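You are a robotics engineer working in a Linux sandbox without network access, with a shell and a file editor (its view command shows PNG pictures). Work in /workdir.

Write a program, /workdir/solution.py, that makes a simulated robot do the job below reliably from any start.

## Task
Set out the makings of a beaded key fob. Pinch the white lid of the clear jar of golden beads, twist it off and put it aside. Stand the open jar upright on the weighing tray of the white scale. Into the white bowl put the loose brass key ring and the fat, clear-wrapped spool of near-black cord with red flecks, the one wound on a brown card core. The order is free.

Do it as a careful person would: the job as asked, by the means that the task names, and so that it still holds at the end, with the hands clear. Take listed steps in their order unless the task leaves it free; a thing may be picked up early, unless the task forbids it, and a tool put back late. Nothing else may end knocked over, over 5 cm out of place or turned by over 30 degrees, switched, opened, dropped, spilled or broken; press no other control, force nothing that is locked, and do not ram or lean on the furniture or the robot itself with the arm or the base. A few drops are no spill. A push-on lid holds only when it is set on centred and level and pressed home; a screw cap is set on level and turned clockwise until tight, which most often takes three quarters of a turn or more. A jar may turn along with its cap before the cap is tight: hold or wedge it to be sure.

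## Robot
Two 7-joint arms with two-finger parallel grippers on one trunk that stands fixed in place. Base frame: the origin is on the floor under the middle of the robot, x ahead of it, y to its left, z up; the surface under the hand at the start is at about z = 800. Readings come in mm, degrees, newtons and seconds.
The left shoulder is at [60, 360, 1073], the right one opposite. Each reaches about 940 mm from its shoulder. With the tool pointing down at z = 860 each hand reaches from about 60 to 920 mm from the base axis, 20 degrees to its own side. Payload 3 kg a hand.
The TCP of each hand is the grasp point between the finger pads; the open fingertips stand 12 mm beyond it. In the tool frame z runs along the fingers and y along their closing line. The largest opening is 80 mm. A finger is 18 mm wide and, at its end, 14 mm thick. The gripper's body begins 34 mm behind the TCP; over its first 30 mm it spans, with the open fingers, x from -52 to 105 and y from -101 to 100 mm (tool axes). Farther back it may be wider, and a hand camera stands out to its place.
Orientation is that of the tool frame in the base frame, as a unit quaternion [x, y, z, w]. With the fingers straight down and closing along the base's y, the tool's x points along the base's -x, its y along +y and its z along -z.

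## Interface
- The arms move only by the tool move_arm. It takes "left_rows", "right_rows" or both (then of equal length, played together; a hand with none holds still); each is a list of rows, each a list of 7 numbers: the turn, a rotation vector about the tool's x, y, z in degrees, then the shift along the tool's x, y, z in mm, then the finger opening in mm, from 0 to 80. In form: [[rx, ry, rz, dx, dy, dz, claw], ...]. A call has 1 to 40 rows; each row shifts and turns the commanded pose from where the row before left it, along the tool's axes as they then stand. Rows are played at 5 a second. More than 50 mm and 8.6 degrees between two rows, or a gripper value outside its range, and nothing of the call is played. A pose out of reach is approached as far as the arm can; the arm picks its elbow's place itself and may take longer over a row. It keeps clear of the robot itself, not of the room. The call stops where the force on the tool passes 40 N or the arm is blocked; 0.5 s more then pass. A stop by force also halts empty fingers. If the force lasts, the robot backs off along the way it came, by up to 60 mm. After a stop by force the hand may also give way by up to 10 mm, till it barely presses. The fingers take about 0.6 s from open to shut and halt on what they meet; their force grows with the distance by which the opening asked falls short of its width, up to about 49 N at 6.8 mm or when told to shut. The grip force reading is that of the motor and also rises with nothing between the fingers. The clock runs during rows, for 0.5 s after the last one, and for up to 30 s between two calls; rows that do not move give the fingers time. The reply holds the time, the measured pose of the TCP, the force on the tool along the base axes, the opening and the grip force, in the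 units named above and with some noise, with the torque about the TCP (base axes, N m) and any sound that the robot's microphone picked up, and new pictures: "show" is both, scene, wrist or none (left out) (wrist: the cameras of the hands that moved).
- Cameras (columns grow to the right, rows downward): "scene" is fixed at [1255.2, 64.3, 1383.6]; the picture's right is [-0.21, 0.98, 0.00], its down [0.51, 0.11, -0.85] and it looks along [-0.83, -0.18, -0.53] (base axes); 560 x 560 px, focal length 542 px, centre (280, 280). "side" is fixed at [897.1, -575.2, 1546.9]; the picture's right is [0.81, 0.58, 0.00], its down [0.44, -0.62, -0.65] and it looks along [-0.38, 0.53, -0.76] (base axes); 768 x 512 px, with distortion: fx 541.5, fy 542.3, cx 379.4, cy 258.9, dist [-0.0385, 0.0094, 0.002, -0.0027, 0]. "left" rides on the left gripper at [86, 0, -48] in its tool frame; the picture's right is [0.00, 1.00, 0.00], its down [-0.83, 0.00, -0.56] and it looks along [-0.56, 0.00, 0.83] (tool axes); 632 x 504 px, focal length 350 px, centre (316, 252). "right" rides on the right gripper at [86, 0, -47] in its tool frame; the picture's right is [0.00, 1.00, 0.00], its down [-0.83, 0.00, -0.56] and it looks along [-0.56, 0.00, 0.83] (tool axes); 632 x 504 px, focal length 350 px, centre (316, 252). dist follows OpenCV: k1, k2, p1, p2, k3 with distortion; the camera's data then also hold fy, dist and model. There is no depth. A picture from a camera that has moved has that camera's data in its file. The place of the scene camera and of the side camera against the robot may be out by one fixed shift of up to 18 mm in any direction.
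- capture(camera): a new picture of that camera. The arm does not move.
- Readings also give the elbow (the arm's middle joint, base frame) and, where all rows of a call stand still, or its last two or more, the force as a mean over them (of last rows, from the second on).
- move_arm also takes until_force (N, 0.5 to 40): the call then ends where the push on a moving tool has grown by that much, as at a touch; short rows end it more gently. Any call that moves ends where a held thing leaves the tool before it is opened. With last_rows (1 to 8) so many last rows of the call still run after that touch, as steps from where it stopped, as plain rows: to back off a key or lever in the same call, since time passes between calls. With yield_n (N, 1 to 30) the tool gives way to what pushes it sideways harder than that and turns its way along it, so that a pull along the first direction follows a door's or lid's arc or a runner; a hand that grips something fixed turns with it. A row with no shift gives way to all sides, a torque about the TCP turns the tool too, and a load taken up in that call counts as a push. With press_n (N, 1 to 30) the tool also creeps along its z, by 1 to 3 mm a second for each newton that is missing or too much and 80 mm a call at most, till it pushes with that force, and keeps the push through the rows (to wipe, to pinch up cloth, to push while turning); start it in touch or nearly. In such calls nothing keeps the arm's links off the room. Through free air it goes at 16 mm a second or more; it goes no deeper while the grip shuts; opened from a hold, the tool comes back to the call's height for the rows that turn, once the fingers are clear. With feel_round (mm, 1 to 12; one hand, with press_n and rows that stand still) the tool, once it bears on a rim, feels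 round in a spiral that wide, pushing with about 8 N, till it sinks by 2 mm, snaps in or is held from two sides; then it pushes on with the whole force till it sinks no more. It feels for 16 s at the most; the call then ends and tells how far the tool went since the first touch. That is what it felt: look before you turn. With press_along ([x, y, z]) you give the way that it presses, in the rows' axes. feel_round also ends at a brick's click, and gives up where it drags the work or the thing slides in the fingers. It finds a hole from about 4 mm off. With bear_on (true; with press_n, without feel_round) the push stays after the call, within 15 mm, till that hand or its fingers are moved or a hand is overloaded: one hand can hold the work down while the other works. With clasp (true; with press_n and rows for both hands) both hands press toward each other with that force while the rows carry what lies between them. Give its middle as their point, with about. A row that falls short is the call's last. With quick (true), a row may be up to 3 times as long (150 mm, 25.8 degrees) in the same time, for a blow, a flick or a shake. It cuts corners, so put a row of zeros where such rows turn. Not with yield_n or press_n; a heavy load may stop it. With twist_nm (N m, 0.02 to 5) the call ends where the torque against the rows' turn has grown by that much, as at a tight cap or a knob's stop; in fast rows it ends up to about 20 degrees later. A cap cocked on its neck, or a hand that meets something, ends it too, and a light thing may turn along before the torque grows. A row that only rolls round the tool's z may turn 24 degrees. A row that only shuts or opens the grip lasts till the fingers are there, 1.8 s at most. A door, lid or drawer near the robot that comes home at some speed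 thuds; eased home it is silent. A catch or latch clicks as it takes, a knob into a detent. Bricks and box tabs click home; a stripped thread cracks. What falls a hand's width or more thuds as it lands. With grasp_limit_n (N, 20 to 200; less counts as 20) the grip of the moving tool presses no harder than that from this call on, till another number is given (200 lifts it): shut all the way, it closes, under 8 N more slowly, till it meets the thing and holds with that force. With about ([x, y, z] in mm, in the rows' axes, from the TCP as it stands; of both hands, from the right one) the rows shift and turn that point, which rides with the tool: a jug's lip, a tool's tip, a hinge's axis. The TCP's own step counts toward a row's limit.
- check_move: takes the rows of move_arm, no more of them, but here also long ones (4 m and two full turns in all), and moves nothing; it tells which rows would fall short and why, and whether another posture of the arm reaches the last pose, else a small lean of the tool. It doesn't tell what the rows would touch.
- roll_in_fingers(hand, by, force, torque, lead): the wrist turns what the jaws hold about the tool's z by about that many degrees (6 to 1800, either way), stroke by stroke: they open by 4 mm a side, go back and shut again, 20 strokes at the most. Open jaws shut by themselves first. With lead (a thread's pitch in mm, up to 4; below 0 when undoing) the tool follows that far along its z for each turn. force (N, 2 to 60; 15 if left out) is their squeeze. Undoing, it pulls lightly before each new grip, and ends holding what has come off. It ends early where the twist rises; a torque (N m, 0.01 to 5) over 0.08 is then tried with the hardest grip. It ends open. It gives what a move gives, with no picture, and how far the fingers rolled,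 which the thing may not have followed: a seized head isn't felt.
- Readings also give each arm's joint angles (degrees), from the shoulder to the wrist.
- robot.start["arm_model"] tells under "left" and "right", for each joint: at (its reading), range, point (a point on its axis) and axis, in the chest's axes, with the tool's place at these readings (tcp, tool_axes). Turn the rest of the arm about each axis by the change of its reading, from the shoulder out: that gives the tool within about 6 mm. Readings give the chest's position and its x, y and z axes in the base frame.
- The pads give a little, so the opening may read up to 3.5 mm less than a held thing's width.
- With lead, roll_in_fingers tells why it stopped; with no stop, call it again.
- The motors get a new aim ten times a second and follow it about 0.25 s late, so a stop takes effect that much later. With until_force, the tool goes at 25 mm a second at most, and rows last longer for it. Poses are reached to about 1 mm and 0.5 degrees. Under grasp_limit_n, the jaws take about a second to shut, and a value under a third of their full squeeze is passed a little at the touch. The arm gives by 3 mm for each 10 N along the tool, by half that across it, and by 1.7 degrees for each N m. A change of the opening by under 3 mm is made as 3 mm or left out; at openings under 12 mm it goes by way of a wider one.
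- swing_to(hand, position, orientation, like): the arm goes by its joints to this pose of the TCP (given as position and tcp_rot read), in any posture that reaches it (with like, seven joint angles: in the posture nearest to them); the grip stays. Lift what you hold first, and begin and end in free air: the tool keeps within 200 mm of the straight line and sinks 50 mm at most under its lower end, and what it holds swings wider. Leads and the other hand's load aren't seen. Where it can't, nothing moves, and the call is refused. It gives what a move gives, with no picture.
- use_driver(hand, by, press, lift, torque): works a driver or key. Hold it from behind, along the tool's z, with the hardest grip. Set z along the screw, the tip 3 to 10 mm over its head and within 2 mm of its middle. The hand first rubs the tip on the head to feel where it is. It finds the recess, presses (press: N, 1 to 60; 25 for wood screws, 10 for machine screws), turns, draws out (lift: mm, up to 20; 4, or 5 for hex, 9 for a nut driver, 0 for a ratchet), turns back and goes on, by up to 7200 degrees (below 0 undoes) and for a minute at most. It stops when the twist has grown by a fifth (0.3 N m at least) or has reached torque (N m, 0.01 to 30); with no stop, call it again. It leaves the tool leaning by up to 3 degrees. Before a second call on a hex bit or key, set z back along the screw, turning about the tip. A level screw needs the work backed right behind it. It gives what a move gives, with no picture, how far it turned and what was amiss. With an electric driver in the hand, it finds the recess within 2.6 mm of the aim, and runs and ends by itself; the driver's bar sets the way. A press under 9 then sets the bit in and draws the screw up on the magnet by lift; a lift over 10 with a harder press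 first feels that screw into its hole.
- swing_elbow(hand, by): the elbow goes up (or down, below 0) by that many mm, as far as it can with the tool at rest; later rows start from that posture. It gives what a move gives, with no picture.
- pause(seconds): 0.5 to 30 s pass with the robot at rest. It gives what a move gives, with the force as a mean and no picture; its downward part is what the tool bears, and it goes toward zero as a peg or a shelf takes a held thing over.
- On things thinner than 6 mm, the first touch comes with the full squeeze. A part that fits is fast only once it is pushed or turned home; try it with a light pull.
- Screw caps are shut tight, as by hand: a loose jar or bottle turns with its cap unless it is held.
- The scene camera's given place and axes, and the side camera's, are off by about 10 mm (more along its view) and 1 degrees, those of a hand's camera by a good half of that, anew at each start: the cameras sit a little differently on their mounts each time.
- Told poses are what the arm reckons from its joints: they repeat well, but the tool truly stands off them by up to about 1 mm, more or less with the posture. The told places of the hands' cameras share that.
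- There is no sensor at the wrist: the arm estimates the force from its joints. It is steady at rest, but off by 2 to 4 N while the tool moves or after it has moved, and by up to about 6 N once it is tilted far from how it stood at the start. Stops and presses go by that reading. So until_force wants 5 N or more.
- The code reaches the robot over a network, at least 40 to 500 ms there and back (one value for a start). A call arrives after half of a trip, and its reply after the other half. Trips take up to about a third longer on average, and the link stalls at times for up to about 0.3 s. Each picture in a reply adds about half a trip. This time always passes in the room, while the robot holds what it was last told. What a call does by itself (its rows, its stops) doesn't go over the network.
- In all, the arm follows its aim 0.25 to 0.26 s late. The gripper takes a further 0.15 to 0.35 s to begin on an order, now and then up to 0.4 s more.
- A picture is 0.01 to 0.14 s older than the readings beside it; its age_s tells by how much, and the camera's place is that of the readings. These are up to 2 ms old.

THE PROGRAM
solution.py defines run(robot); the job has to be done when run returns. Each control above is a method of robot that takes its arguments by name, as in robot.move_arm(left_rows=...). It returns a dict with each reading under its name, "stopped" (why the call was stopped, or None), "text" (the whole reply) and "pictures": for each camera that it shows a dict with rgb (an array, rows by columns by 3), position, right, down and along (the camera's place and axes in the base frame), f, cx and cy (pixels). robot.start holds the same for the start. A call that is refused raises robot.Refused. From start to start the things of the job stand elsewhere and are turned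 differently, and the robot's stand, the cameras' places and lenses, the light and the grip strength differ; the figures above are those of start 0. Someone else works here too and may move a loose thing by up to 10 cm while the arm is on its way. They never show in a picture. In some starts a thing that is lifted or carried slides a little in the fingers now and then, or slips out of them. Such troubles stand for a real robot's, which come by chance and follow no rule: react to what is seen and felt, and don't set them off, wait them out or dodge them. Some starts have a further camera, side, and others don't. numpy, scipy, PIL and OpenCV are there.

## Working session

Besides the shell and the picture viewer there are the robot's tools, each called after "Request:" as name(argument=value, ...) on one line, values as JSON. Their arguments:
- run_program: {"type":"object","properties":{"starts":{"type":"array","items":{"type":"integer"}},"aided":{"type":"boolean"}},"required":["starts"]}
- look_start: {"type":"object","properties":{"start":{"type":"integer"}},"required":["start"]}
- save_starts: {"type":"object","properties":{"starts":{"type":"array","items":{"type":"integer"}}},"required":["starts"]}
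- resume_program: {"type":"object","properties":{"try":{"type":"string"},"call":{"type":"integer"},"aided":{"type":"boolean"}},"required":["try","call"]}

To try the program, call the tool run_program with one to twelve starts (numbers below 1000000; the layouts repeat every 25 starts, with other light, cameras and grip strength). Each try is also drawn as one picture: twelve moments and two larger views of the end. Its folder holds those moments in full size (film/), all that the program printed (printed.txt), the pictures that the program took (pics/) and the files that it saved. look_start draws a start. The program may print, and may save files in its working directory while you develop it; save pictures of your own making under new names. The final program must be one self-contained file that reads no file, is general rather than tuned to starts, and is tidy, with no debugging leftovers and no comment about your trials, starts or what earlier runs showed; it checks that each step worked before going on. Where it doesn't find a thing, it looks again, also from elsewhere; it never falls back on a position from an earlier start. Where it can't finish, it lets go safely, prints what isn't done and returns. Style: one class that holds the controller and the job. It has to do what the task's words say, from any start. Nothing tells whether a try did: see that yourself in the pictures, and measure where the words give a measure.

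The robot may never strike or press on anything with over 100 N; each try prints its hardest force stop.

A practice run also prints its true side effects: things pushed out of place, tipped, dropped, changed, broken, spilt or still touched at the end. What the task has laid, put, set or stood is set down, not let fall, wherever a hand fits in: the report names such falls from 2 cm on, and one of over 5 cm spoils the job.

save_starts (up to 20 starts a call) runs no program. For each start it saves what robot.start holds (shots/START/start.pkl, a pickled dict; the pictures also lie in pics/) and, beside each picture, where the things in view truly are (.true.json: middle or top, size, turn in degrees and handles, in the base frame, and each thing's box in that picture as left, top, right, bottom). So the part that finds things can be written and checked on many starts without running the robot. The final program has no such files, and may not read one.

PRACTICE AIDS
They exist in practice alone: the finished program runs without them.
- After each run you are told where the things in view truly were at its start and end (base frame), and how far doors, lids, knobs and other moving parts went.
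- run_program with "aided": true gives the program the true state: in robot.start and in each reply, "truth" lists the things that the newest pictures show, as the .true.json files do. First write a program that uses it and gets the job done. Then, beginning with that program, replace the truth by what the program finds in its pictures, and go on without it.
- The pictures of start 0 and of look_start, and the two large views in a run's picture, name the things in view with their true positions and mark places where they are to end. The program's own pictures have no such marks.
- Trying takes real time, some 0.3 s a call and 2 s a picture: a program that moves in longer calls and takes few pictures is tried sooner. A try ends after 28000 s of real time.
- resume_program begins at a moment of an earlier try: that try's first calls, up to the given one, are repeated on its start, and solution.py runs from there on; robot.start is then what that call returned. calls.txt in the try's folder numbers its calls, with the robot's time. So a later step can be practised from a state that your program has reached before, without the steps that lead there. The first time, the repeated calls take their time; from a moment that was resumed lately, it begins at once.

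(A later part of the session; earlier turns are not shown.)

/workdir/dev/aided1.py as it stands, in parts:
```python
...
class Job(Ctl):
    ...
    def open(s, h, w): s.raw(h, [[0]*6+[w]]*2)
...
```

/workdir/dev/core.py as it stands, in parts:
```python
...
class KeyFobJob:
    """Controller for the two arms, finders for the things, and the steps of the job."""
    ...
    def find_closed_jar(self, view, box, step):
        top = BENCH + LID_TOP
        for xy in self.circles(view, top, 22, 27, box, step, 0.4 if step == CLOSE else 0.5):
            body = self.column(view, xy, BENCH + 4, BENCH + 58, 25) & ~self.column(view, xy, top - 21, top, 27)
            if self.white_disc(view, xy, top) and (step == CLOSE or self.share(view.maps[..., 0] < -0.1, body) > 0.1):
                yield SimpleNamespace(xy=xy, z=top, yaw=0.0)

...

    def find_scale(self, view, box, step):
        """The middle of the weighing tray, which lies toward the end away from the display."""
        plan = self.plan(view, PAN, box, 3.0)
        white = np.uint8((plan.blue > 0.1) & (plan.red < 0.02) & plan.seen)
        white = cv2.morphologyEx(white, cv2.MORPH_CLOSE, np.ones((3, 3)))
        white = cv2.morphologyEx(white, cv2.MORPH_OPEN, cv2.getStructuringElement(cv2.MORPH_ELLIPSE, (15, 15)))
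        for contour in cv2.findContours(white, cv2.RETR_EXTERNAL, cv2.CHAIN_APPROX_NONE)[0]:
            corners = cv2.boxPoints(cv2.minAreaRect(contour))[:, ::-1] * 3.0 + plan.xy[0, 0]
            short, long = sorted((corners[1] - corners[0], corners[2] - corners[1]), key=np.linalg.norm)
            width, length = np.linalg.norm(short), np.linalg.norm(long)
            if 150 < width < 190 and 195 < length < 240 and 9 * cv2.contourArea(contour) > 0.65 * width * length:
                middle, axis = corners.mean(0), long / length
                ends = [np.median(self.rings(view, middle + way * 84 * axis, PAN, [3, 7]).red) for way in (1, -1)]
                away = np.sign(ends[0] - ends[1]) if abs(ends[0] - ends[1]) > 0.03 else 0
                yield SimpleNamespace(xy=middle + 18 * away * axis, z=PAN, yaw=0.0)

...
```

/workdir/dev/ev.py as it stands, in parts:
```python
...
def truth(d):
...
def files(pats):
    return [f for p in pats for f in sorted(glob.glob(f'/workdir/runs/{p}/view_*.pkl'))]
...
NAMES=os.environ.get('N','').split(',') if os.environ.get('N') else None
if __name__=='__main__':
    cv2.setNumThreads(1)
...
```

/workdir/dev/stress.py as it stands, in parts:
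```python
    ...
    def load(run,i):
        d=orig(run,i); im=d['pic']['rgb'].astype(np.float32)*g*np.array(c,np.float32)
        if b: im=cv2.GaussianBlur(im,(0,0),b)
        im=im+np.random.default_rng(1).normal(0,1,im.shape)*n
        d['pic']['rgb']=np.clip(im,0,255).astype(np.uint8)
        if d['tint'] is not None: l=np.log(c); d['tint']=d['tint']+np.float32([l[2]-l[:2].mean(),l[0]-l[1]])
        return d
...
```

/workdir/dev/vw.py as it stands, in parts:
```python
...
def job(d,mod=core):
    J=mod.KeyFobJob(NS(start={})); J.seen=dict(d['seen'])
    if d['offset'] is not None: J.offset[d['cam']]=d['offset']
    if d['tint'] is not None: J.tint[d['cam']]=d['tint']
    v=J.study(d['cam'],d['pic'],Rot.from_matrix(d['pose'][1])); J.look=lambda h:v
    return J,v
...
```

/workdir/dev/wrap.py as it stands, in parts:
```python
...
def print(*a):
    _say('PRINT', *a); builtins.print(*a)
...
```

Request:
run_program(starts=[131,132,133,134,135,136,137,138,139,140,141,142], aided=true)

```text
start 131: the program ran to its end; ended at 233 s after 111 calls; force stops 0; side effects: none; picture: runs/034_start131/film.png
truly, at the start (base frame, mm): bead jar middle [513.0, -59.0, 846.0], turned -40.0 degrees; wrapped red and teal spool middle [661.0, -281.0, 818.0], turned -90.0 degrees; bead bowl top [605.0, 64.0, 807.0], turned 163.0 degrees; brass key ring middle [633.0, -42.0, 802.0], turned -85.0 degrees; bench scale pan top [628.0, 240.0, 818.0], turned -90.0 degrees; bench scale middle [610.0, 240.0, 809.0], turned -90.0 degrees; bead jar lid middle [513.0, -59.0, 889.0], turned -40.0 degrees; bench scale tare button middle [524.0, 185.0, 819.0], slid to -0.0 (shut 0.0, open 2.0); bead bowl middle [605.0, 64.0, 823.0], turned 163.0 degrees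; wrapped coral spool middle [788.0, 186.0, 814.0], turned 72.0 degrees; wrapped lilac spool middle [777.0, 141.0, 814.0], turned 174.0 degrees; wrapped ivory spool middle [804.0, 293.0, 814.0], turned 46.0 degrees; blossom twin pack middle [835.0, 239.0, 814.0], turned -52.0 degrees; blue cord cone middle [855.0, 350.0, 862.0], turned -90.0 degrees; empty bobbin middle [785.0, 395.0, 822.0], turned 110.0 degrees; iceland blue cord spool middle [853.0, -2.0, 922.0], turned -90.0 degrees
truly, at the end (base frame, mm): bead jar middle [628.0, 236.0, 864.0], turned -135.0 degrees; wrapped red and teal spool middle [588.0, 79.0, 833.0], turned -89.0 degrees; bead bowl top [605.0, 64.0, 807.0], turned 163.0 degrees; brass key ring middle [603.0, 66.0, 809.0], turned 168.0 degrees; bench scale pan top [628.0, 240.0, 818.0], turned -90.0 degrees; bead jar lid middle [572.0, -348.0, 807.0], turned 70.0 degrees; bench scale middle [610.0, 240.0, 809.0], turned -90.0 degrees; bench scale tare button middle [524.0, 185.0, 819.0], slid to -0.0 (shut 0.0, open 2.0); sponge middle [570.0, -750.0, 816.0]
truly, parts that move: bench scale tare button slides from 0 (shut) to 2 (open) mm: -0 at the start, -0 to -0 on the way, -0 at the end; mailing box lid turns from 0 (shut) to 115 (open) degrees: -0 at the start, -0 to -0 on the way, -0 at the end
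Done: the lid twisted off and put aside
Done: the open jar on the scale
Done: the key ring in the bowl
Done: the spool in the bowl

start 132: the program ran to its end; ended at 218 s after 116 calls; force stops 0; side effects: none; picture: runs/034_start132/film.png
truly, at the start (base frame, mm): bead jar middle [568.0, -327.0, 846.0], turned 9.0 degrees; wrapped red and teal spool middle [711.0, -281.0, 818.0], turned -90.0 degrees; bead bowl top [690.0, 61.0, 807.0], turned 174.0 degrees; brass key ring middle [671.0, -40.0, 802.0], turned 153.0 degrees; bench scale pan top [678.0, 240.0, 818.0], turned -90.0 degrees; bead jar lid middle [568.0, -327.0, 889.0], turned 9.0 degrees; bench scale tare button middle [574.0, 185.0, 819.0], slid to -0.0 (shut 0.0, open 2.0); bench scale middle [660.0, 240.0, 809.0], turned -90.0 degrees; bead bowl middle [690.0, 61.0, 823.0], turned 174.0 degrees; navy twin pack middle [862.0, -211.0, 814.0], turned -93.0 degrees; slate twin pack middle [870.0, -164.0, 814.0], turned -110.0 degrees; jade blue cord spool middle [903.0, -91.0, 922.0], turned -90.0 degrees; wrapped lilac spool middle [827.0, 141.0, 814.0], turned 174.0 degrees; iceland blue cord spool middle [903.0, -2.0, 922.0], turned -90.0 degrees; sea blue cord spool middle [932.0, -3.0, 956.0], turned -90.0 degrees; wrapped coral spool middle [838.0, 186.0, 814.0], turned 72.0 degrees
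truly, at the end (base frame, mm): bead jar middle [683.0, 230.0, 864.0], turned -75.0 degrees; wrapped red and teal spool middle [681.0, 71.0, 839.0], turned -102.0 degrees; bead bowl top [690.0, 61.0, 807.0], turned 174.0 degrees; brass key ring middle [691.0, 62.0, 809.0], turned 120.0 degrees; bench scale pan top [678.0, 240.0, 818.0], turned -90.0 degrees; order card middle [620.0, 670.0, 800.0], turned -94.0 degrees; bead jar lid middle [724.0, -413.0, 807.0], turned 119.0 degrees; bench scale tare button middle [574.0, 185.0, 819.0], slid to -0.0 (shut 0.0, open 2.0); bench scale middle [660.0, 240.0, 809.0], turned -90.0 degrees
truly, parts that move: bench scale tare button slides from 0 (shut) to 2 (open) mm: -0 at the start, -0 to -0 on the way, -0 at the end; mailing box lid turns from 0 (shut) to 115 (open) degrees: -0 at the start, -0 to -0 on the way, -0 at the end
Done: the lid twisted off and put aside
Done: the open jar on the scale
Done: the key ring in the bowl
Done: the spool in the bowl

start 133: the program ran to its end; ended at 220 s after 109 calls; force stops 0; side effects: none; picture: runs/034_start133/film.png
truly, at the start (base frame, mm): bead jar middle [697.0, -98.0, 846.0], turned 143.0 degrees; wrapped red and teal spool middle [711.0, -281.0, 818.0], turned -90.0 degrees; bead bowl top [575.0, 48.0, 807.0], turned -82.0 degrees; brass key ring middle [574.0, -74.0, 802.0], turned -93.0 degrees; bench scale pan top [678.0, 240.0, 818.0], turned -90.0 degrees; bench scale middle [660.0, 240.0, 809.0], turned -90.0 degrees; bench scale tare button middle [574.0, 185.0, 819.0], slid to -0.0 (shut 0.0, open 2.0); bead jar lid middle [697.0, -98.0, 889.0], turned 143.0 degrees; bead bowl middle [575.0, 48.0, 823.0], turned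 -82.0 degrees; wrapped coral spool middle [838.0, 186.0, 814.0], turned 72.0 degrees; wrapped lilac spool middle [827.0, 141.0, 814.0], turned 174.0 degrees; wrapped ivory spool middle [854.0, 293.0, 814.0], turned 46.0 degrees; empty bobbin middle [835.0, 395.0, 822.0], turned 110.0 degrees; blue cord cone middle [905.0, 350.0, 862.0], turned -90.0 degrees; blossom twin pack middle [885.0, 239.0, 814.0], turned -52.0 degrees; empty bobbin middle [825.0, 440.0, 822.0], turned 70.0 degrees
truly, at the end (base frame, mm): bead jar middle [679.0, 240.0, 864.0], turned 51.0 degrees; wrapped red and teal spool middle [567.0, 57.0, 839.0], turned -97.0 degrees; bead bowl top [575.0, 48.0, 807.0], turned -82.0 degrees; brass key ring middle [575.0, 48.0, 809.0], turned 177.0 degrees; bench scale pan top [678.0, 240.0, 818.0], turned -90.0 degrees; bead jar lid middle [611.0, -348.0, 807.0], turned -105.0 degrees; order card middle [620.0, 670.0, 800.0], turned -94.0 degrees; bench scale tare button middle [574.0, 185.0, 819.0], slid to -0.0 (shut 0.0, open 2.0); bench scale middle [660.0, 240.0, 809.0], turned -90.0 degrees
truly, parts that move: bench scale tare button slides from 0 (shut) to 2 (open) mm: -0 at the start, -0 to -0 on the way, -0 at the end; mailing box lid turns from 0 (shut) to 115 (open) degrees: -0 at the start, -0 to -0 on the way, -0 at the end
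Done: the lid twisted off and put aside
Done: the open jar on the scale
Done: the key ring in the bowl
Done: the spool in the bowl

start 134: the program ran to its end; ended at 214 s after 114 calls; force stops 0; side effects: none; picture: runs/034_start134/film.png
truly, at the start (base frame, mm): bead jar middle [649.0, -241.0, 846.0], turned -93.0 degrees; wrapped red and teal spool middle [761.0, -281.0, 818.0], turned -90.0 degrees; bead bowl top [675.0, 31.0, 807.0], turned 118.0 degrees; brass key ring middle [703.0, -64.0, 802.0], turned 60.0 degrees; bench scale pan top [728.0, 240.0, 818.0], turned -90.0 degrees; bead jar lid middle [649.0, -241.0, 889.0], turned -93.0 degrees; bench scale tare button middle [624.0, 185.0, 819.0], slid to -0.0 (shut 0.0, open 2.0); bench scale middle [710.0, 240.0, 809.0], turned -90.0 degrees; bead bowl middle [675.0, 31.0, 823.0], turned 118.0 degrees; wrapped lilac spool middle [877.0, 141.0, 814.0], turned 174.0 degrees; wrapped coral spool middle [888.0, 186.0, 814.0], turned 72.0 degrees; iceland blue cord spool middle [953.0, -2.0, 922.0], turned -90.0 degrees; sea blue cord spool middle [982.0, -3.0, 956.0], turned -90.0 degrees; prussian blue cord spool middle [953.0, -32.0, 922.0], turned -90.0 degrees; wave blue cord spool middle [982.0, -32.0, 956.0], turned -90.0 degrees; wrapped ivory spool middle [904.0, 293.0, 814.0], turned 46.0 degrees
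truly, at the end (base frame, mm): bead jar middle [741.0, 237.0, 864.0], turned 171.0 degrees; wrapped red and teal spool middle [659.0, 45.0, 833.0], turned -84.0 degrees; bead bowl top [678.0, 31.0, 807.0], turned 118.0 degrees; brass key ring middle [679.0, 31.0, 809.0], turned -47.0 degrees; bench scale pan top [728.0, 240.0, 818.0], turned -90.0 degrees; bead jar lid middle [662.0, -354.0, 807.0], turned 16.0 degrees
truly, parts that move: bench scale tare button slides from 0 (shut) to 2 (open) mm: -0 at the start, -0 to -0 on the way, -0 at the end; mailing box lid turns from 0 (shut) to 115 (open) degrees: -0 at the start, -0 to -0 on the way, -0 at the end
Done: the lid twisted off and put aside
Done: the open jar on the scale
Done: the key ring in the bowl
Done: the spool in the bowl

start 135: the program ran to its end; ended at 227 s after 113 calls; force stops 0; side effects: none; picture: runs/034_start135/film.png
truly, at the start (base frame, mm): bead jar middle [613.0, -125.0, 846.0], turned -131.0 degrees; wrapped red and teal spool middle [761.0, -231.0, 818.0], turned -90.0 degrees; bead bowl top [627.0, 121.0, 807.0], turned -90.0 degrees; brass key ring middle [745.0, 11.0, 802.0], turned 39.0 degrees; bench scale pan top [728.0, 290.0, 818.0], turned -90.0 degrees; bead jar lid middle [613.0, -125.0, 889.0], turned -131.0 degrees; bench scale tare button middle [624.0, 235.0, 819.0], slid to -0.0 (shut 0.0, open 2.0); bead bowl middle [627.0, 121.0, 823.0], turned -90.0 degrees; bench scale middle [710.0, 290.0, 809.0], turned -90.0 degrees
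truly, at the end (base frame, mm): bead jar middle [731.0, 296.0, 864.0], turned 139.0 degrees; wrapped red and teal spool middle [609.0, 136.0, 835.0], turned -87.0 degrees; bead bowl top [627.0, 121.0, 807.0], turned -90.0 degrees; brass key ring middle [627.0, 123.0, 809.0], turned -96.0 degrees; bench scale pan top [728.0, 290.0, 818.0], turned -90.0 degrees; bench scale tare button middle [624.0, 235.0, 819.0], slid to -0.0 (shut 0.0, open 2.0); bead jar lid middle [661.0, -294.0, 807.0], turned -22.0 degrees; sponge middle [670.0, -700.0, 816.0]
truly, parts that move: bench scale tare button slides from 0 (shut) to 2 (open) mm: -0 at the start, -0 to -0 on the way, -0 at the end; mailing box lid turns from 0 (shut) to 115 (open) degrees: -0 at the start, -0 to -0 on the way, -0 at the end
Done: the lid twisted off and put aside
Done: the open jar on the scale
Done: the key ring in the bowl
Done: the spool in the bowl

start 136: the program ran to its end; ended at 209 s after 110 calls; force stops 0; side effects: none; picture: runs/034_start136/film.png
truly, at the start (base frame, mm): bead jar middle [720.0, -199.0, 846.0], turned -91.0 degrees; wrapped red and teal spool middle [761.0, -281.0, 818.0], turned -90.0 degrees; bead bowl top [702.0, 72.0, 807.0], turned -180.0 degrees; brass key ring middle [741.0, -30.0, 802.0], turned 53.0 degrees; bench scale pan top [728.0, 240.0, 818.0], turned -90.0 degrees; bead jar lid middle [720.0, -199.0, 889.0], turned -91.0 degrees; bench scale tare button middle [624.0, 185.0, 819.0], slid to -0.0 (shut 0.0, open 2.0); bench scale middle [710.0, 240.0, 809.0], turned -90.0 degrees; bead bowl middle [702.0, 72.0, 823.0], turned -180.0 degrees; jade blue cord spool middle [953.0, -91.0, 922.0], turned -90.0 degrees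; navy twin pack middle [912.0, -211.0, 814.0], turned -93.0 degrees; whale-fall blue cord spool middle [953.0, -61.0, 922.0], turned -90.0 degrees; slate twin pack middle [920.0, -164.0, 814.0], turned -110.0 degrees; kraft sample tray middle [970.0, -70.0, 944.0], turned -90.0 degrees; moonlight blue cord spool middle [982.0, -62.0, 956.0], turned -90.0 degrees; prussian blue cord spool middle [953.0, -32.0, 922.0], turned -90.0 degrees
truly, at the end (base frame, mm): bead jar middle [699.0, 233.0, 864.0], turned -168.0 degrees; wrapped red and teal spool middle [692.0, 83.0, 839.0], turned -102.0 degrees; bead bowl top [702.0, 72.0, 807.0], turned -179.0 degrees; brass key ring middle [702.0, 73.0, 809.0], turned -58.0 degrees; bench scale pan top [728.0, 240.0, 818.0], turned -90.0 degrees; bead jar lid middle [657.0, -353.0, 807.0], turned 19.0 degrees
truly, parts that move: bench scale tare button slides from 0 (shut) to 2 (open) mm: -0 at the start, -0 to -0 on the way, -0 at the end; mailing box lid turns from 0 (shut) to 115 (open) degrees: -0 at the start, -0 to -0 on the way, -0 at the end
Done: the lid twisted off and put aside
Done: the open jar on the scale
Done: the key ring in the bowl
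Done: the spool in the bowl

start 137: the program ran to its end; ended at 231 s after 128 calls; force stops 0; side effects: none; picture: runs/034_start137/film.png
truly, at the start (base frame, mm): bead jar middle [570.0, -204.0, 846.0], turned 118.0 degrees; wrapped red and teal spool middle [711.0, -331.0, 818.0], turned -90.0 degrees; bead bowl top [702.0, 3.0, 807.0], turned -158.0 degrees; brass key ring middle [608.0, -126.0, 802.0], turned 144.0 degrees; bench scale pan top [678.0, 190.0, 818.0], turned -90.0 degrees; bead jar lid middle [570.0, -204.0, 889.0], turned 118.0 degrees; bench scale tare button middle [574.0, 135.0, 819.0], slid to -0.0 (shut 0.0, open 2.0); bench scale middle [660.0, 190.0, 809.0], turned -90.0 degrees; bead bowl middle [702.0, 3.0, 823.0], turned -158.0 degrees
truly, at the end (base frame, mm): bead jar middle [686.0, 195.0, 864.0], turned 22.0 degrees; wrapped red and teal spool middle [693.0, 14.0, 839.0], turned -102.0 degrees; bead bowl top [702.0, 3.0, 807.0], turned -158.0 degrees; brass key ring middle [700.0, 4.0, 809.0], turned 90.0 degrees; bench scale pan top [678.0, 190.0, 818.0], turned -90.0 degrees; bead jar lid middle [613.0, -389.0, 807.0], turned -48.0 degrees; order card middle [620.0, 620.0, 800.0], turned -94.0 degrees
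truly, parts that move: bench scale tare button slides from 0 (shut) to 2 (open) mm: -0 at the start, -0 to -0 on the way, -0 at the end; mailing box lid turns from 0 (shut) to 115 (open) degrees: -0 at the start, -0 to -0 on the way, -0 at the end
Trouble: the lid slipped out of the fingers.
Done: the lid twisted off and put aside
Done: the open jar on the scale
Done: the key ring in the bowl
Done: the spool in the bowl

start 138: the program ran to its end; ended at 283 s after 132 calls; force stops 1, the hardest at 40 N; side effects: none; picture: runs/034_start138/film.png
truly, at the start (base frame, mm): bead jar middle [680.0, -139.0, 846.0], turned -147.0 degrees; wrapped red and teal spool middle [661.0, -331.0, 818.0], turned -90.0 degrees; bead bowl top [553.0, -2.0, 807.0], turned -83.0 degrees; brass key ring middle [492.0, -122.0, 802.0], turned -93.0 degrees; bench scale pan top [628.0, 190.0, 818.0], turned -90.0 degrees; bead jar lid middle [680.0, -139.0, 889.0], turned -147.0 degrees; bench scale middle [610.0, 190.0, 809.0], turned -90.0 degrees; bench scale tare button middle [524.0, 135.0, 819.0], slid to -0.0 (shut 0.0, open 2.0); blue cord cone middle [855.0, 300.0, 862.0], turned -90.0 degrees; navy twin pack middle [812.0, -260.0, 814.0], turned -93.0 degrees; wrapped ivory spool middle [804.0, 243.0, 814.0], turned 46.0 degrees; empty bobbin middle [785.0, 345.0, 822.0], turned 110.0 degrees; wrapped coral spool middle [788.0, 136.0, 814.0], turned 72.0 degrees; jade blue cord spool middle [853.0, -141.0, 922.0], turned -90.0 degrees; empty bobbin middle [775.0, 390.0, 822.0], turned 70.0 degrees; slate twin pack middle [820.0, -214.0, 814.0], turned -110.0 degrees
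truly, at the end (base frame, mm): bead jar middle [622.0, 192.0, 864.0], turned 119.0 degrees; wrapped red and teal spool middle [542.0, 3.0, 844.0], turned 37.0 degrees; bead bowl top [551.0, -1.0, 807.0], turned -80.0 degrees; brass key ring middle [551.0, -1.0, 809.0], turned -153.0 degrees; bench scale pan top [628.0, 190.0, 818.0], turned -90.0 degrees; bead jar lid middle [552.0, -408.0, 807.0], turned -37.0 degrees; order card middle [570.0, 620.0, 800.0], turned -94.0 degrees
truly, parts that move: bench scale tare button slides from 0 (shut) to 2 (open) mm: -0 at the start, -0 to -0 on the way, -0 at the end; mailing box lid turns from 0 (shut) to 115 (open) degrees: -0 at the start, -0 to -0 on the way, -0 at the end
Trouble: the spool slipped out of the fingers.
Done: the lid twisted off and put aside
Done: the open jar on the scale
Done: the key ring in the bowl
Done: the spool in the bowl

start 139: the program ran to its end; ended at 259 s after 129 calls; force stops 0; side effects: none; picture: runs/034_start139/film.png
truly, at the start (base frame, mm): bead jar middle [606.0, -412.0, 846.0], turned -73.0 degrees; wrapped red and teal spool middle [711.0, -331.0, 818.0], turned -90.0 degrees; bead bowl top [656.0, 5.0, 807.0], turned 143.0 degrees; brass key ring middle [570.0, -107.0, 802.0], turned -99.0 degrees; bench scale pan top [678.0, 190.0, 818.0], turned -90.0 degrees; bench scale tare button middle [574.0, 135.0, 819.0], slid to -0.0 (shut 0.0, open 2.0); bead jar lid middle [606.0, -412.0, 889.0], turned -73.0 degrees; bench scale middle [660.0, 190.0, 809.0], turned -90.0 degrees; bead bowl middle [656.0, 5.0, 823.0], turned 143.0 degrees; wrapped lilac spool middle [827.0, 92.0, 814.0], turned 174.0 degrees; wrapped coral spool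 middle [838.0, 136.0, 814.0], turned 72.0 degrees; iceland blue cord spool middle [903.0, -52.0, 922.0], turned -90.0 degrees; wrapped ivory spool middle [854.0, 244.0, 814.0], turned 46.0 degrees; sea blue cord spool middle [932.0, -53.0, 956.0], turned -90.0 degrees; prussian blue cord spool middle [903.0, -82.0, 922.0], turned -90.0 degrees; wrapped dusky rose spool middle [849.0, -42.0, 815.0], turned -17.0 degrees
truly, at the end (base frame, mm): bead jar middle [675.0, 191.0, 864.0], turned -166.0 degrees; wrapped red and teal spool middle [648.0, 16.0, 839.0], turned -102.0 degrees; bead bowl top [656.0, 5.0, 807.0], turned 143.0 degrees; brass key ring middle [655.0, 5.0, 809.0], turned 164.0 degrees; bench scale pan top [678.0, 190.0, 818.0], turned -90.0 degrees; order card middle [620.0, 620.0, 800.0], turned -94.0 degrees; bead jar lid middle [613.0, -257.0, 807.0], turned 37.0 degrees
truly, parts that move: bench scale tare button slides from 0 (shut) to 2 (open) mm: -0 at the start, -0 to -0 on the way, -0 at the end; mailing box lid turns from 0 (shut) to 115 (open) degrees: -0 at the start, -0 to -0 on the way, -0 at the end
Trouble: the ring slipped out of the fingers.
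Done: the lid twisted off and put aside
Done: the open jar on the scale
Done: the key ring in the bowl
Done: the spool in the bowl

start 140: the program ran to its end; ended at 240 s after 112 calls; force stops 0; side effects: none; picture: runs/034_start140/film.png
truly, at the start (base frame, mm): bead jar middle [636.0, -260.0, 846.0], turned -88.0 degrees; wrapped red and teal spool middle [761.0, -281.0, 818.0], turned -90.0 degrees; bead bowl top [645.0, 33.0, 807.0], turned 18.0 degrees; brass key ring middle [618.0, -66.0, 802.0], turned -32.0 degrees; bench scale pan top [728.0, 240.0, 818.0], turned -90.0 degrees; bead jar lid middle [636.0, -260.0, 889.0], turned -88.0 degrees; bench scale tare button middle [624.0, 185.0, 819.0], slid to -0.0 (shut 0.0, open 2.0); bench scale middle [710.0, 240.0, 809.0], turned -90.0 degrees; bead bowl middle [645.0, 33.0, 823.0], turned 18.0 degrees; wrapped lilac spool middle [877.0, 141.0, 814.0], turned 174.0 degrees; wrapped coral spool middle [888.0, 186.0, 814.0], turned 72.0 degrees
truly, at the end (base frame, mm): bead jar middle [723.0, 250.0, 864.0], turned 178.0 degrees; wrapped red and teal spool middle [634.0, 41.0, 839.0], turned -98.0 degrees; bead bowl top [644.0, 33.0, 807.0], turned 19.0 degrees; brass key ring middle [643.0, 32.0, 809.0], turned -108.0 degrees; bench scale pan top [728.0, 240.0, 818.0], turned -90.0 degrees; bead jar lid middle [677.0, -386.0, 807.0], turned 22.0 degrees
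truly, parts that move: bench scale tare button slides from 0 (shut) to 2 (open) mm: -0 at the start, -0 to -0 on the way, -0 at the end; mailing box lid turns from 0 (shut) to 115 (open) degrees: -0 at the start, -0 to -0 on the way, -0 at the end
Done: the lid twisted off and put aside
Done: the open jar on the scale
Done: the key ring in the bowl
Done: the spool in the bowl

start 141: the program ran to its end; ended at 275 s after 134 calls; force stops 0; side effects: none; picture: runs/034_start141/film.png
truly, at the start (base frame, mm): bead jar middle [633.0, -258.0, 846.0], turned -59.0 degrees; wrapped red and teal spool middle [761.0, -331.0, 818.0], turned -90.0 degrees; bead bowl top [682.0, -21.0, 807.0], turned 66.0 degrees; brass key ring middle [711.0, -126.0, 802.0], turned -142.0 degrees; bench scale pan top [728.0, 190.0, 818.0], turned -90.0 degrees; bead jar lid middle [633.0, -258.0, 889.0], turned -59.0 degrees; bench scale tare button middle [624.0, 135.0, 819.0], slid to -0.0 (shut 0.0, open 2.0); bench scale middle [710.0, 190.0, 809.0], turned -90.0 degrees; bead bowl middle [682.0, -21.0, 823.0], turned 66.0 degrees; wrapped lilac spool middle [877.0, 91.0, 814.0], turned 174.0 degrees; wrapped coral spool middle [888.0, 136.0, 814.0], turned 72.0 degrees; iceland blue cord spool middle [953.0, -52.0, 922.0], turned -90.0 degrees; wrapped ivory spool middle [904.0, 243.0, 814.0], turned 46.0 degrees; sea blue cord spool middle [982.0, -53.0, 956.0], turned -90.0 degrees; prussian blue cord spool middle [953.0, -82.0, 922.0], turned -90.0 degrees; wrapped dusky rose spool middle [899.0, -42.0, 815.0], turned -17.0 degrees
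truly, at the end (base frame, mm): bead jar middle [730.0, 192.0, 864.0], turned -154.0 degrees; wrapped red and teal spool middle [677.0, -7.0, 837.0], turned -116.0 degrees; bead bowl top [682.0, -17.0, 807.0], turned 64.0 degrees; brass key ring middle [682.0, -17.0, 809.0], turned 110.0 degrees; bench scale pan top [728.0, 190.0, 818.0], turned -90.0 degrees; bead jar lid middle [658.0, -411.0, 807.0], turned 51.0 degrees; order card middle [670.0, 620.0, 800.0], turned -94.0 degrees
truly, parts that move: bench scale tare button slides from 0 (shut) to 2 (open) mm: -0 at the start, -0 to -0 on the way, -0 at the end; mailing box lid turns from 0 (shut) to 115 (open) degrees: -0 at the start, -0 to -0 on the way, -0 at the end
Trouble: the hand met something beside the spool.
Done: the lid twisted off and put aside
Done: the open jar on the scale
Done: the key ring in the bowl
Done: the spool in the bowl

start 142: the program ran to its end; ended at 226 s after 119 calls; force stops 0; side effects: brass key ring was let fall 4 cm into its place; picture: runs/034_start142/film.png
truly, at the start (base frame, mm): bead jar middle [690.0, -85.0, 846.0], turned 29.0 degrees; wrapped red and teal spool middle [661.0, -281.0, 818.0], turned -90.0 degrees; bead bowl top [567.0, 60.0, 807.0], turned -49.0 degrees; brass key ring middle [605.0, -73.0, 802.0], turned 86.0 degrees; bench scale pan top [628.0, 240.0, 818.0], turned -90.0 degrees; bench scale middle [610.0, 240.0, 809.0], turned -90.0 degrees; bench scale tare button middle [524.0, 185.0, 819.0], slid to -0.0 (shut 0.0, open 2.0); bead jar lid middle [690.0, -85.0, 889.0], turned 29.0 degrees; bead bowl middle [567.0, 60.0, 823.0], turned -49.0 degrees; wrapped coral spool middle [788.0, 186.0, 814.0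], turned 72.0 degrees; wrapped lilac spool middle [777.0, 141.0, 814.0], turned 174.0 degrees; wrapped ivory spool middle [804.0, 293.0, 814.0], turned 46.0 degrees; iceland blue cord spool middle [853.0, -2.0, 922.0], turned -90.0 degrees; blossom twin pack middle [835.0, 239.0, 814.0], turned -52.0 degrees; blue cord cone middle [855.0, 350.0, 862.0], turned -90.0 degrees; sea blue cord spool middle [882.0, -3.0, 956.0], turned -90.0 degrees
truly, at the end (base frame, mm): bead jar middle [622.0, 253.0, 864.0], turned -54.0 degrees; wrapped red and teal spool middle [558.0, 70.0, 839.0], turned -96.0 degrees; bead bowl top [567.0, 60.0, 807.0], turned -49.0 degrees; brass key ring middle [577.0, 55.0, 809.0], turned 119.0 degrees; bench scale pan top [628.0, 240.0, 818.0], turned -90.0 degrees; bead jar lid middle [578.0, -335.0, 807.0], turned 134.0 degrees; bench scale middle [610.0, 240.0, 809.0], turned -90.0 degrees; bench scale tare button middle [524.0, 185.0, 819.0], slid to -0.0 (shut 0.0, open 2.0); sponge middle [570.0, -750.0, 816.0]
truly, parts that move: bench scale tare button slides from 0 (shut) to 2 (open) mm: -0 at the start, -0 to -0 on the way, -0 at the end; mailing box lid turns from 0 (shut) to 115 (open) degrees: -0 at the start, -0 to -0 on the way, -0 at the end
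Trouble: the ring slipped out of the fingers.
Done: the lid twisted off and put aside
Done: the open jar on the scale
Done: the key ring in the bowl
Done: the spool in the bowl
```

```bash
cd /workdir; grep -n -i -B4 -A5 "passed\|40 N\|blocked" runs/034_start138/log.txt | cut -c1-230 | head -30; grep -n "stopped" runs/034_start138/log.txt | cut -c1-220 | tail -6; grep "'scale'\|stand.lower" runs/034_start136/log.txt | cut -c1-150; python3 - <<'E'
import pickle,glob
for f in sorted(glob.glob('/workdir/runs/034_start136/view_*.pkl')):
    d=pickle.load(open(f,'rb'))
    if d['cam']=='left':
        print(f,[t for t in d['truth'] if 'scale' in t['name']]); break
E
```

```text
46-#36 look r
47-      spot ['right', 'open jar'] -> {'xy': [564.06, -174.25], 'z': 877.0, 'yaw': -20.0} 
48-      free_place [] -> [ 552. -407.] 
49-#37 95.1 r put_lid_aside.carry_lid.move 31 [551.8, -406.3, 869.6] [0, 0, 0] F [2.2, 0.0, -0.4] o 49.9 43.9 
50:#38 99.9 r carry_lid.stand.lower 26 [552.6, -407.8, 812.5] [0, 0, 0] F [1.8, -1.6, -0.1] o 49.9 43.9 stopped in row 20 (right hand): the force on the tool passed its limit at 40 N (the readin
51-#39 101.5 r stand.release.fingers 2 [552.6, -407.8, 812.5] [0, 0, 0] F [1.4, -1.5, -0.2] o 72.0 0.1 
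52-#40 102.8 r stand.rise.move 2 [551.8, -407.7, 872.5] [0, 0, 0] F [2.7, -0.7, -0.6] o 72.0 0.1 
53-#41 105.2 r search.travel.move 7 [520.6, -430.3, 1130.1] [0, 0, 0] F [0.7, -1.4, -0.8] o 72.0 0.0 
54-#42 look r
55-      spot ['right', 'lid'] -> {'xy': [552.05, -407.65], 'z': 815.0, 'yaw': 0.0} 
95:#68 158.6 r achieve.put_ring_in_bowl.lower 22 [491.6, -121.9, 812.4] [0, 0, 63] F [1.4, -1.0, 0.9] o 48.0 0.1 stopped in row 19 (right hand): the force on the tool changed by as much as was asked; the
124:#90 197.0 r bring_to_bowl.travel.move 10 [599.2, -134.4, 877.9] [0, 0, -1] F [0.9, -2.8, -0.6] o 0.0 34.1 stopped in row 10 (right hand): the held thing left the tool; the commanded pose is now th
150:#110 237.7 r put_spool_in_bowl.lay_in_bowl.lower 24 [551.4, -2.9, 853.9] [0, 0, 0] F [0.5, -0.9, 2.7] o 35.5 44.0 stopped in row 7 (right hand): the force on the tool changed by as much as was asked; the 
151:#111 239.0 r put_spool_in_bowl.lay_in_bowl.lower 19 [551.3, -2.8, 853.7] [0, 0, 0] F [0.5, -0.7, 2.5] o 35.5 43.7 stopped in row 2 (right hand): the force on the tool changed by as much as was asked; the 
155:#115 248.5 r put_spool_in_bowl.lay_in_bowl.lower 24 [552.1, -2.3, 843.5] [0, 30, -60] F [1.7, -0.7, 0.0] o 35.5 43.3 stopped in row 11 (right hand): the force on the tool changed by as much as was asked; the
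156:#116 250.4 r put_spool_in_bowl.lay_in_bowl.lower 18 [552.1, -3.1, 843.3] [0, 30, -60] F [1.6, -0.6, -0.3] o 35.5 43.8 stopped in row 6 (right hand): the force on the tool changed by as much as was asked; the 
#26 56.1 r loosen_lid.stand.lower 21 [657.2, -76.7, 893.4] [0, 0, 0] F [0.9, -1.6, 0.3] o 49.9 41.5 stopped in row 19 (right hand): the force on the t
#38 90.3 r carry_lid.stand.lower 26 [656.2, -349.9, 812.4] [0, 0, 0] F [0.2, -1.3, 1.9] o 49.7 40.6 stopped in row 18 (right hand): the force on the t
      spot ['left', 'scale'] -> {'xy': [700.5, 232.0], 'z': 818.0, 'yaw': 0.0} 
#56 120.7 l carry_jar.stand.lower 23 [700.1, 232.3, 883.1] [0, 0, 0] F [0.1, -2.0, 1.1] o 58.1 40.9 stopped in row 18 (left hand): the force on the to
      spot ['left', 'scale'] -> {'xy': [708.0, 238.0], 'z': 818.0, 'yaw': 0.0} 
      spot ['left', 'scale'] -> {'xy': [708.0, 236.5], 'z': 818.0, 'yaw': 0.0} 
/workdir/runs/034_start136/view_045.pkl [{'name': 'bench scale pan', 'top': [728.0, 240.0, 818.0], 'size': [146.0, 140.0], 'yaw': -90.0}, {'name': 'bench scale tare button', 'centre': [624.0, 185.0, 819.0], 'handles': [[624.0, 185.0, 821.0]], 'moves': 'slides', 'axis': [0.0, 0.0, -1.0], 'now': -0.0, 'shut_open': [0.0, 2.0]}, {'name': 'bench scale', 'centre': [710.0, 240.0, 809.0], 'size': [170.0, 220.0, 18.0], 'yaw': -90.0, 'tilt': 0, 'foot_top_z': [800.0, 818.0]}]
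```

```bash
cd /workdir/dev; export OMP_NUM_THREADS=1 OPENBLAS_NUM_THREADS=1; cat > t6.py <<'E'
from ev import *
import inspect,textwrap
src=textwrap.dedent(inspect.getsource(core.KeyFobJob.find_scale)).replace("yaw=0.0)","yaw=0.0,cue=(ends[0]-ends[1])*np.sign(axis[0]),mid=middle,size=(width,length))")
ns=dict(vars(core)); exec(src,ns)
def one(f):
    d=pickle.load(open(f,'rb'))
    if d['cam']!='left' or d['pose'][0][2]<1100: return []
    d=load(f.split('/')[-2],f[-7:-4]); J,v=job(d); T=truth(d)
    return [(round(float(t.cue),3),d['name'],(t.mid-T['scale']+[18,0]).round().tolist(),np.round(t.size).tolist()) for t in ns['find_scale'](J,v,core.AREA,2.0)][:1] or [(9,d['name'],[0,0],None)]
if __name__=='__main__':
    R=sorted(sum(Pool(2).map(one,files(['020_*','028_*','029_*','032_*','034_*'])),[]))
    print(len(R),np.percentile([r[0] for r in R],[0,5,25,50,75])); print(*R[:8],sep='\n'); print(R[-3:])
    print(np.percentile([r[2] for r in R],[0,5,50,95,100],axis=0))
E
python3 t6.py; python3 vw.py 034_start136:45 034_start134:45 034_start142:45
```

```text
184 [0.012   0.03515 0.043   0.08    0.088  ]
(0.012, '034_start136 #103', [-2.0, -4.0], [171.0, 216.0])
(0.014, '034_start136 #060', [-2.0, -2.0], [168.0, 216.0])
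(0.018, '034_start136 #045', [-10.0, -8.0], [168.0, 219.0])
(0.03, '029_start110 #060', [-2.0, -6.0], [165.0, 216.0])
(0.031, '029_start110 #103', [-2.0, -6.0], [165.0, 216.0])
(0.033, '028_start100 #059', [-2.0, -2.0], [171.0, 219.0])
(0.033, '034_start131 #103', [-4.0, 2.0], [165.0, 216.0])
(0.034, '029_start109 #061', [-1.0, -1.0], [165.0, 213.0])
[(0.287, '029_start112 #104', [-6.0, -3.0], [174.0, 228.0]), (0.288, '028_start100 #123', [-2.0, -2.0], [171.0, 225.0]), (0.294, '029_start112 #060', [-6.0, -3.0], [174.0, 228.0])]
[[-13.    -9.  ]
 [ -7.    -6.  ]
 [ -2.    -1.  ]
 [  4.     3.85]
 [ 13.    12.  ]]Traceback (most recent call last):
  File "/workdir/dev/vw.py", line 25, in <module>
    d=load(run,n); im=d['pic']['rgb'][...,::-1].copy(); cv2.putText(im,d['name'],(4,16),0,0.5,(0,255,255),1); ims.append(im)
  File "/workdir/dev/vw.py", line 6, in load
    f=glob.glob(f'/workdir/runs/{run}/view_{int(n):03d}.pkl')[0]
      ~~~~~~~~~~~~~~~~~~~~~~~~~~~~~~~~~~~~~~~~~~~~~~~~~~~~~~~^^^
IndexError: list index out of range
```

View /tmp/a.png

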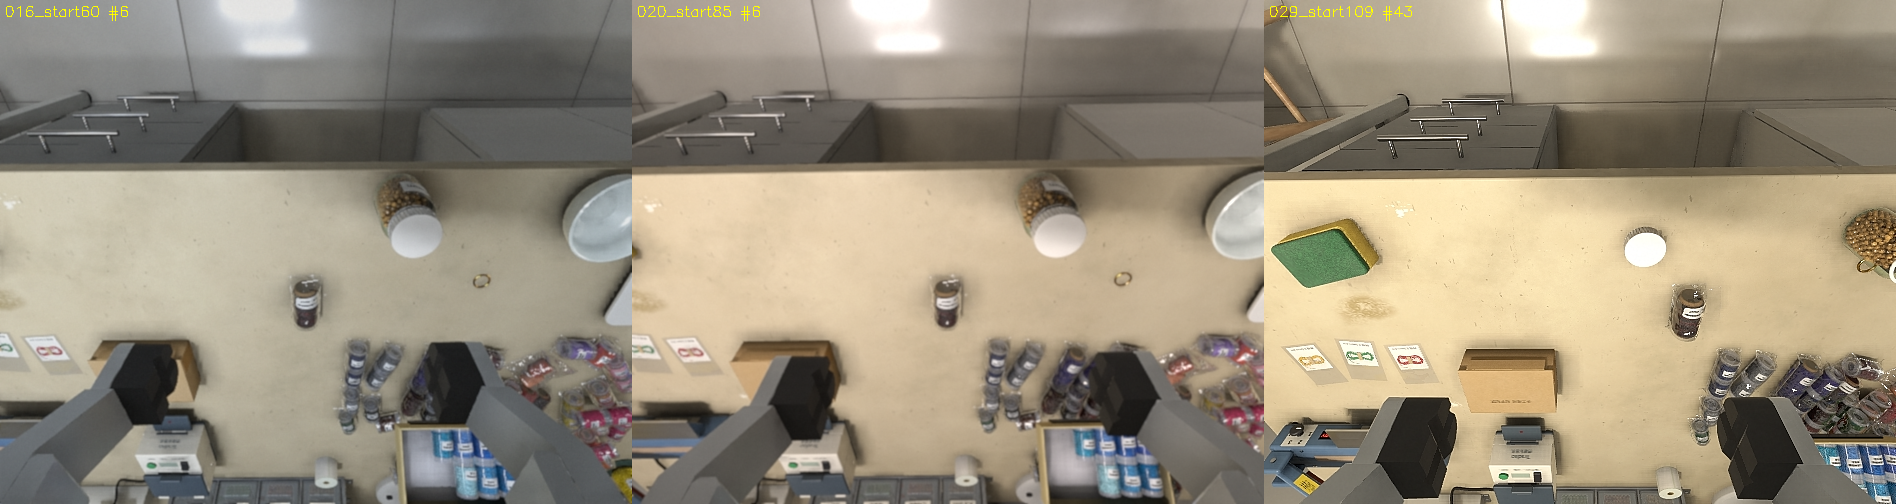

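```bash
cd /workdir/dev; export OMP_NUM_THREADS=1 OPENBLAS_NUM_THREADS=1; python3 - <<'E'
s=open('core.py').read()
def rep(a,b):
    global s
    assert s.count(a)==1,(s.count(a),a)
    s=s.replace(a,b)
rep("                away = np.sign(ends[0] - ends[1]) if abs(ends[0] - ends[1]) > 0.03 else 0\n","                away = np.sign(ends[0] - ends[1] if abs(ends[0] - ends[1]) > 0.03 else axis[0])\n")
rep('''"""The middle of the weighing tray, which lies toward the end away from the display."""''','''"""The middle of the weighing tray, toward the end away from the display; if in doubt, the far end."""''')
open('core.py','w').write(s)
E
N=scale python3 ev.py '034_*'; sed -n 1,62p core.py; sed -n '/the lid$/,/the jar$/p' core.py
```

```text
('scale', 'far') {'hit': 36, 'miss': 0, 'false': 0, 'none': 0} err50/max [2.8 7.6]
"""Set out the makings of a beaded key fob, guided by the two hand cameras.

Lengths are in mm, angles in degrees, places in the robot's base frame.
"""
from functools import partial
from itertools import product
from types import SimpleNamespace

import cv2
import numpy as np
from scipy.spatial.transform import Rotation

LEFT, RIGHT = 'left', 'right'
SHOULDER = {LEFT: np.array([60.0, 360.0]), RIGHT: np.array([60.0, -360.0])}
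REACH = 780.0                           # from the shoulder, with the fingers pointing down
YAW_RANGE = (-100.0, 135.0)             # of the right hand, with the fingers pointing down
FINGERTIP = 12.0                        # beyond the TCP
HOVER = 60.0                            # of the TCP over what a close look measures

BENCH = 800.0
AREA = (420.0, 880.0, -620.0, 500.0)    # the bench within reach: x from, x to, y from, y to
PAN = BENCH + 18
BOWL_RIM, BOWL_FLOOR = BENCH + 46, BENCH + 7
LID_TOP, NECK_BAND = 96.0, 77.0         # over the jar's base
LID_GRIP, BODY_GRIP = 92.5, 66.0
LID_HEIGHT, JAR_RADIUS = 15.0, 30.0
SPOOL_RADIUS, SPOOL_LENGTH = 18.0, 68.0
SPOOL_AIM = 8.0                         # from the middle of a lying spool's slanted outline toward the camera
WIDTH = {'closed jar': 49.5, 'fallen jar': 49.5, 'lid': 49.5, 'open jar': 58.5, 'ring': 24.0, 'spool': 36.5}

CARRY = BOWL_RIM + 12                   # underside of a load on its way
TRANSIT = BENCH + 130                   # an empty hand passes over the jar
OVERVIEW = BENCH + 330
PARK = {LEFT: (440.0, 460.0), RIGHT: (440.0, -480.0)}
LOOKOUTS = {LEFT: ((520, 230), (520, 30), (520, -150), (650, 230), (520, 400)),
            RIGHT: ((520, -230), (520, -20), (520, -430), (650, -230), (650, -30), (430, -130))}
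WIDE, CLOSE = 2.0, 1.0                  # grid steps of a look over the bench and of a look at one place
BURNT_OUT = np.log(245)                 # lightness at which a picture loses its colour
ATTEMPTS = 8


class KeyFobJob:
    """Controller for the two arms, finders for the things, and the steps of the job."""

    def __init__(self, robot):
        self.robot = robot
        self.now = robot.start
        self.claw = {LEFT: 80.0, RIGHT: 80.0}
        self.load = {LEFT: None, RIGHT: None}
        self.offset = {}                # of each camera on its mount
        self.tint = {}                  # the bench's colour in each camera
        self.views = {}                 # pictures taken since the last move
        self.seen = {}                  # the latest sighting of each thing
        self.mistakes = []              # sightings that a close look did not bear out
        self.troubles = 0
        self.bench = None
        self.twists_left = 0            # before the lid is loosened anew
        self.lid_loosened = self.lid_laid = self.ring_laid = False

    # ------------------------------------------------------------------ arms

    def pose(self, hand):
    # --------------------------------------------------------------- the lid

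    def lid_is_aside(self):
        return self.lid_laid and bool(self.search(RIGHT, 'lid'))

    def put_lid_aside(self):
        self.map_bench()
        jars = ('closed jar', 'open jar') if self.lid_loosened else ('closed jar',)
        try:
            jar = self.search(RIGHT, *jars)
        except RuntimeError:
            return self.stand_jar_up()
        for name in ('spool', 'bowl'):
            self.spot(RIGHT, name)
        if jar == 'open jar':
            lid = self.sight(RIGHT, 'lid')
            self.lower(RIGHT, lid.xy, BENCH + FINGERTIP + 1.5, self.facing(RIGHT, lid.xy, lid.yaw))
            self.grip(RIGHT, 'lid')
            self.rise(RIGHT, CARRY + FINGERTIP)
        else:
            self.calibrate(RIGHT, 'closed jar')
            if not self.twists_left:
                self.loosen_lid()
            self.unscrew_lid()
        self.carry_lid(self.place_for_lid())
        self.lid_laid = True

    def carry_lid(self, place):
        """Over the jar where the way leads by it, and low elsewhere."""
        position, facing = self.pose(RIGHT)
        low, high = CARRY + FINGERTIP, BENCH + LID_TOP + 22
        way = np.linspace(position[:2], place, 40)
        by_jar = [xy for xy in way if np.linalg.norm(xy - self.seen['open jar'].xy) < 95]
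        via = [([*by_jar[i], z], facing) for i, z in ((0, high), (-1, high), (-1, low)) if by_jar]
        self.move(RIGHT, [*place, low], self.down(0), via)
        self.stand(RIGHT, place, BENCH + FINGERTIP + 0.5, 0)

    def place_for_jar(self):
        """Where both hands reach it."""
        from_left = self.distance_from(SHOULDER[LEFT])
        return self.free_place(0.05 * from_left + np.maximum(from_left - REACH + 40, 0)
                               + np.maximum(self.bench.xy[..., 1] + 60, 0))

    def place_for_lid(self):
        """Near the jar, but out of the way of the hands and of what they will carry."""
        jar = self.distance_from(self.seen['open jar'].xy)
        cost = 0.1 * jar + 2 * np.maximum(150 - jar, 0)
        for name, gap in (('bowl', 165), ('spool', 120)):
            if name in self.seen:
                cost += 2 * np.maximum(gap - self.distance_from(self.seen[name].xy), 0)
        if 'bowl' in self.seen and 'spool' in self.seen:
            way = np.linspace(self.seen['spool'].xy, self.seen['bowl'].xy, 12)
            cost += 0.5 * np.maximum(100 - np.min([self.distance_from(xy) for xy in way], 0), 0)
        return self.free_place(cost)

    def stand_jar_up(self):
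        """Take a fallen jar by its lid and swing it upright. Where the wrist cannot, only turn it round."""
        place, level = self.place_for_jar(), BENCH + JAR_RADIUS
        self.search(RIGHT, 'fallen jar')
        self.claw[RIGHT] = 70.0
        jar = self.sight(RIGHT, 'fallen jar')
        awkward = jar.heading > 120
        facing = self.down(jar.heading - 180) if awkward else self.down(jar.heading, -20)
        if self.lower(RIGHT, jar.xy, level, facing) > level + 4:
            raise RuntimeError('the hand met something beside the fallen jar')
        self.grip(RIGHT, 'fallen jar')
        self.rise(RIGHT, CARRY + JAR_RADIUS)
        if awkward:
            self.move(RIGHT, [*place, CARRY + JAR_RADIUS], self.down(100))
            return self.stand(RIGHT, place, level, 100)
        self.move(RIGHT, [*place, CARRY + JAR_RADIUS], self.down(-90, -20))
        self.move(RIGHT, [*place, CARRY + LID_GRIP], self.down(-90, 70))
        self.lower(RIGHT, place, BENCH + LID_TOP - LID_HEIGHT / 2, self.down(-90, 70), beyond=10)
        self.release(RIGHT, 80)
        self.rise(RIGHT, TRANSIT + 60)

    def pinch_lid(self, yaw):
        self.claw[RIGHT] = 80.0
        xy = self.sight(RIGHT, 'closed jar').xy
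        if self.lower(RIGHT, xy, BENCH + LID_GRIP, self.down(yaw)) > BENCH + LID_GRIP + 4:
            raise RuntimeError('a finger came down on the lid')
        self.grip(RIGHT, 'closed jar')
        return xy

    def loosen_lid(self):
        """Offer the jar to the left hand, break the lid loose, and stand the jar where both hands reach."""
        place = self.place_for_jar()
        self.pinch_lid(0)
        self.rise(RIGHT, CARRY + LID_GRIP)
        self.move(RIGHT, [*place, CARRY + LID_GRIP], self.down(0))
        tilt = Rotation.from_euler('x', 40, degrees=True)
        side = tilt * Rotation.from_matrix([[0, 1, 0], [0, 0, -1], [-1, 0, 0]])
        body, way = np.array([*place, BENCH + 120]), side.apply([0, 0, 1])
        self.move(RIGHT, body + tilt.apply([0, 0, 67]), tilt * self.down(30))
        self.move(LEFT, body - 70 * way, side, [(body - 110 * way + [0, 0, 30], side)])
        try:
            self.move(LEFT, body - way, side, step=10)
            self.grip(LEFT, 'open jar')
            if self.play(RIGHT, [[0, 0, -6, 0, 0, -0.06]] * 20):
                raise RuntimeError('the lid did not turn')
            self.lid_loosened, self.twists_left = True, 2
        finally:
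            self.release(LEFT, 80)
            self.move(LEFT, body - 110 * way, side)
            self.park(LEFT)
        self.move(RIGHT, [*place, BENCH + LID_GRIP + 30], self.down(0), [([*place, CARRY + LID_GRIP], self.down(40))])
        self.stand(RIGHT, place, BENCH + LID_GRIP + 1, 0)

    def unscrew_lid(self):
        """Turn the loosened lid off while pressing, so that the bench holds the jar still."""
        xy = self.pinch_lid(-110)
        self.twists_left -= 1
        self.play(RIGHT, [[0] * 6] * 8 + [[0, 0, -8.4, 0, 0, 0]] * 30, press_n=25)
        facing = self.load[RIGHT].facing = self.pose(RIGHT)[1]
        self.move(RIGHT, [*xy, BENCH + LID_GRIP + 45], facing)
        if not self.spot(RIGHT, 'open jar', xy, 8):
            if self.lower(RIGHT, xy + [6, 0], BENCH + LID_GRIP + 4, facing) < BENCH + LID_GRIP + 6:
                raise RuntimeError('the lid has not come off')
            self.rise(RIGHT, BENCH + LID_GRIP + 45)
            self.seen['open jar'] = SimpleNamespace(xy=xy, z=BENCH + NECK_BAND, yaw=-20.0)
        self.load[RIGHT].name = 'lid'
        self.seen['lid'] = SimpleNamespace(xy=xy, z=BENCH + LID_HEIGHT, yaw=0.0)

    # --------------------------------------------------------------- the jar
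```

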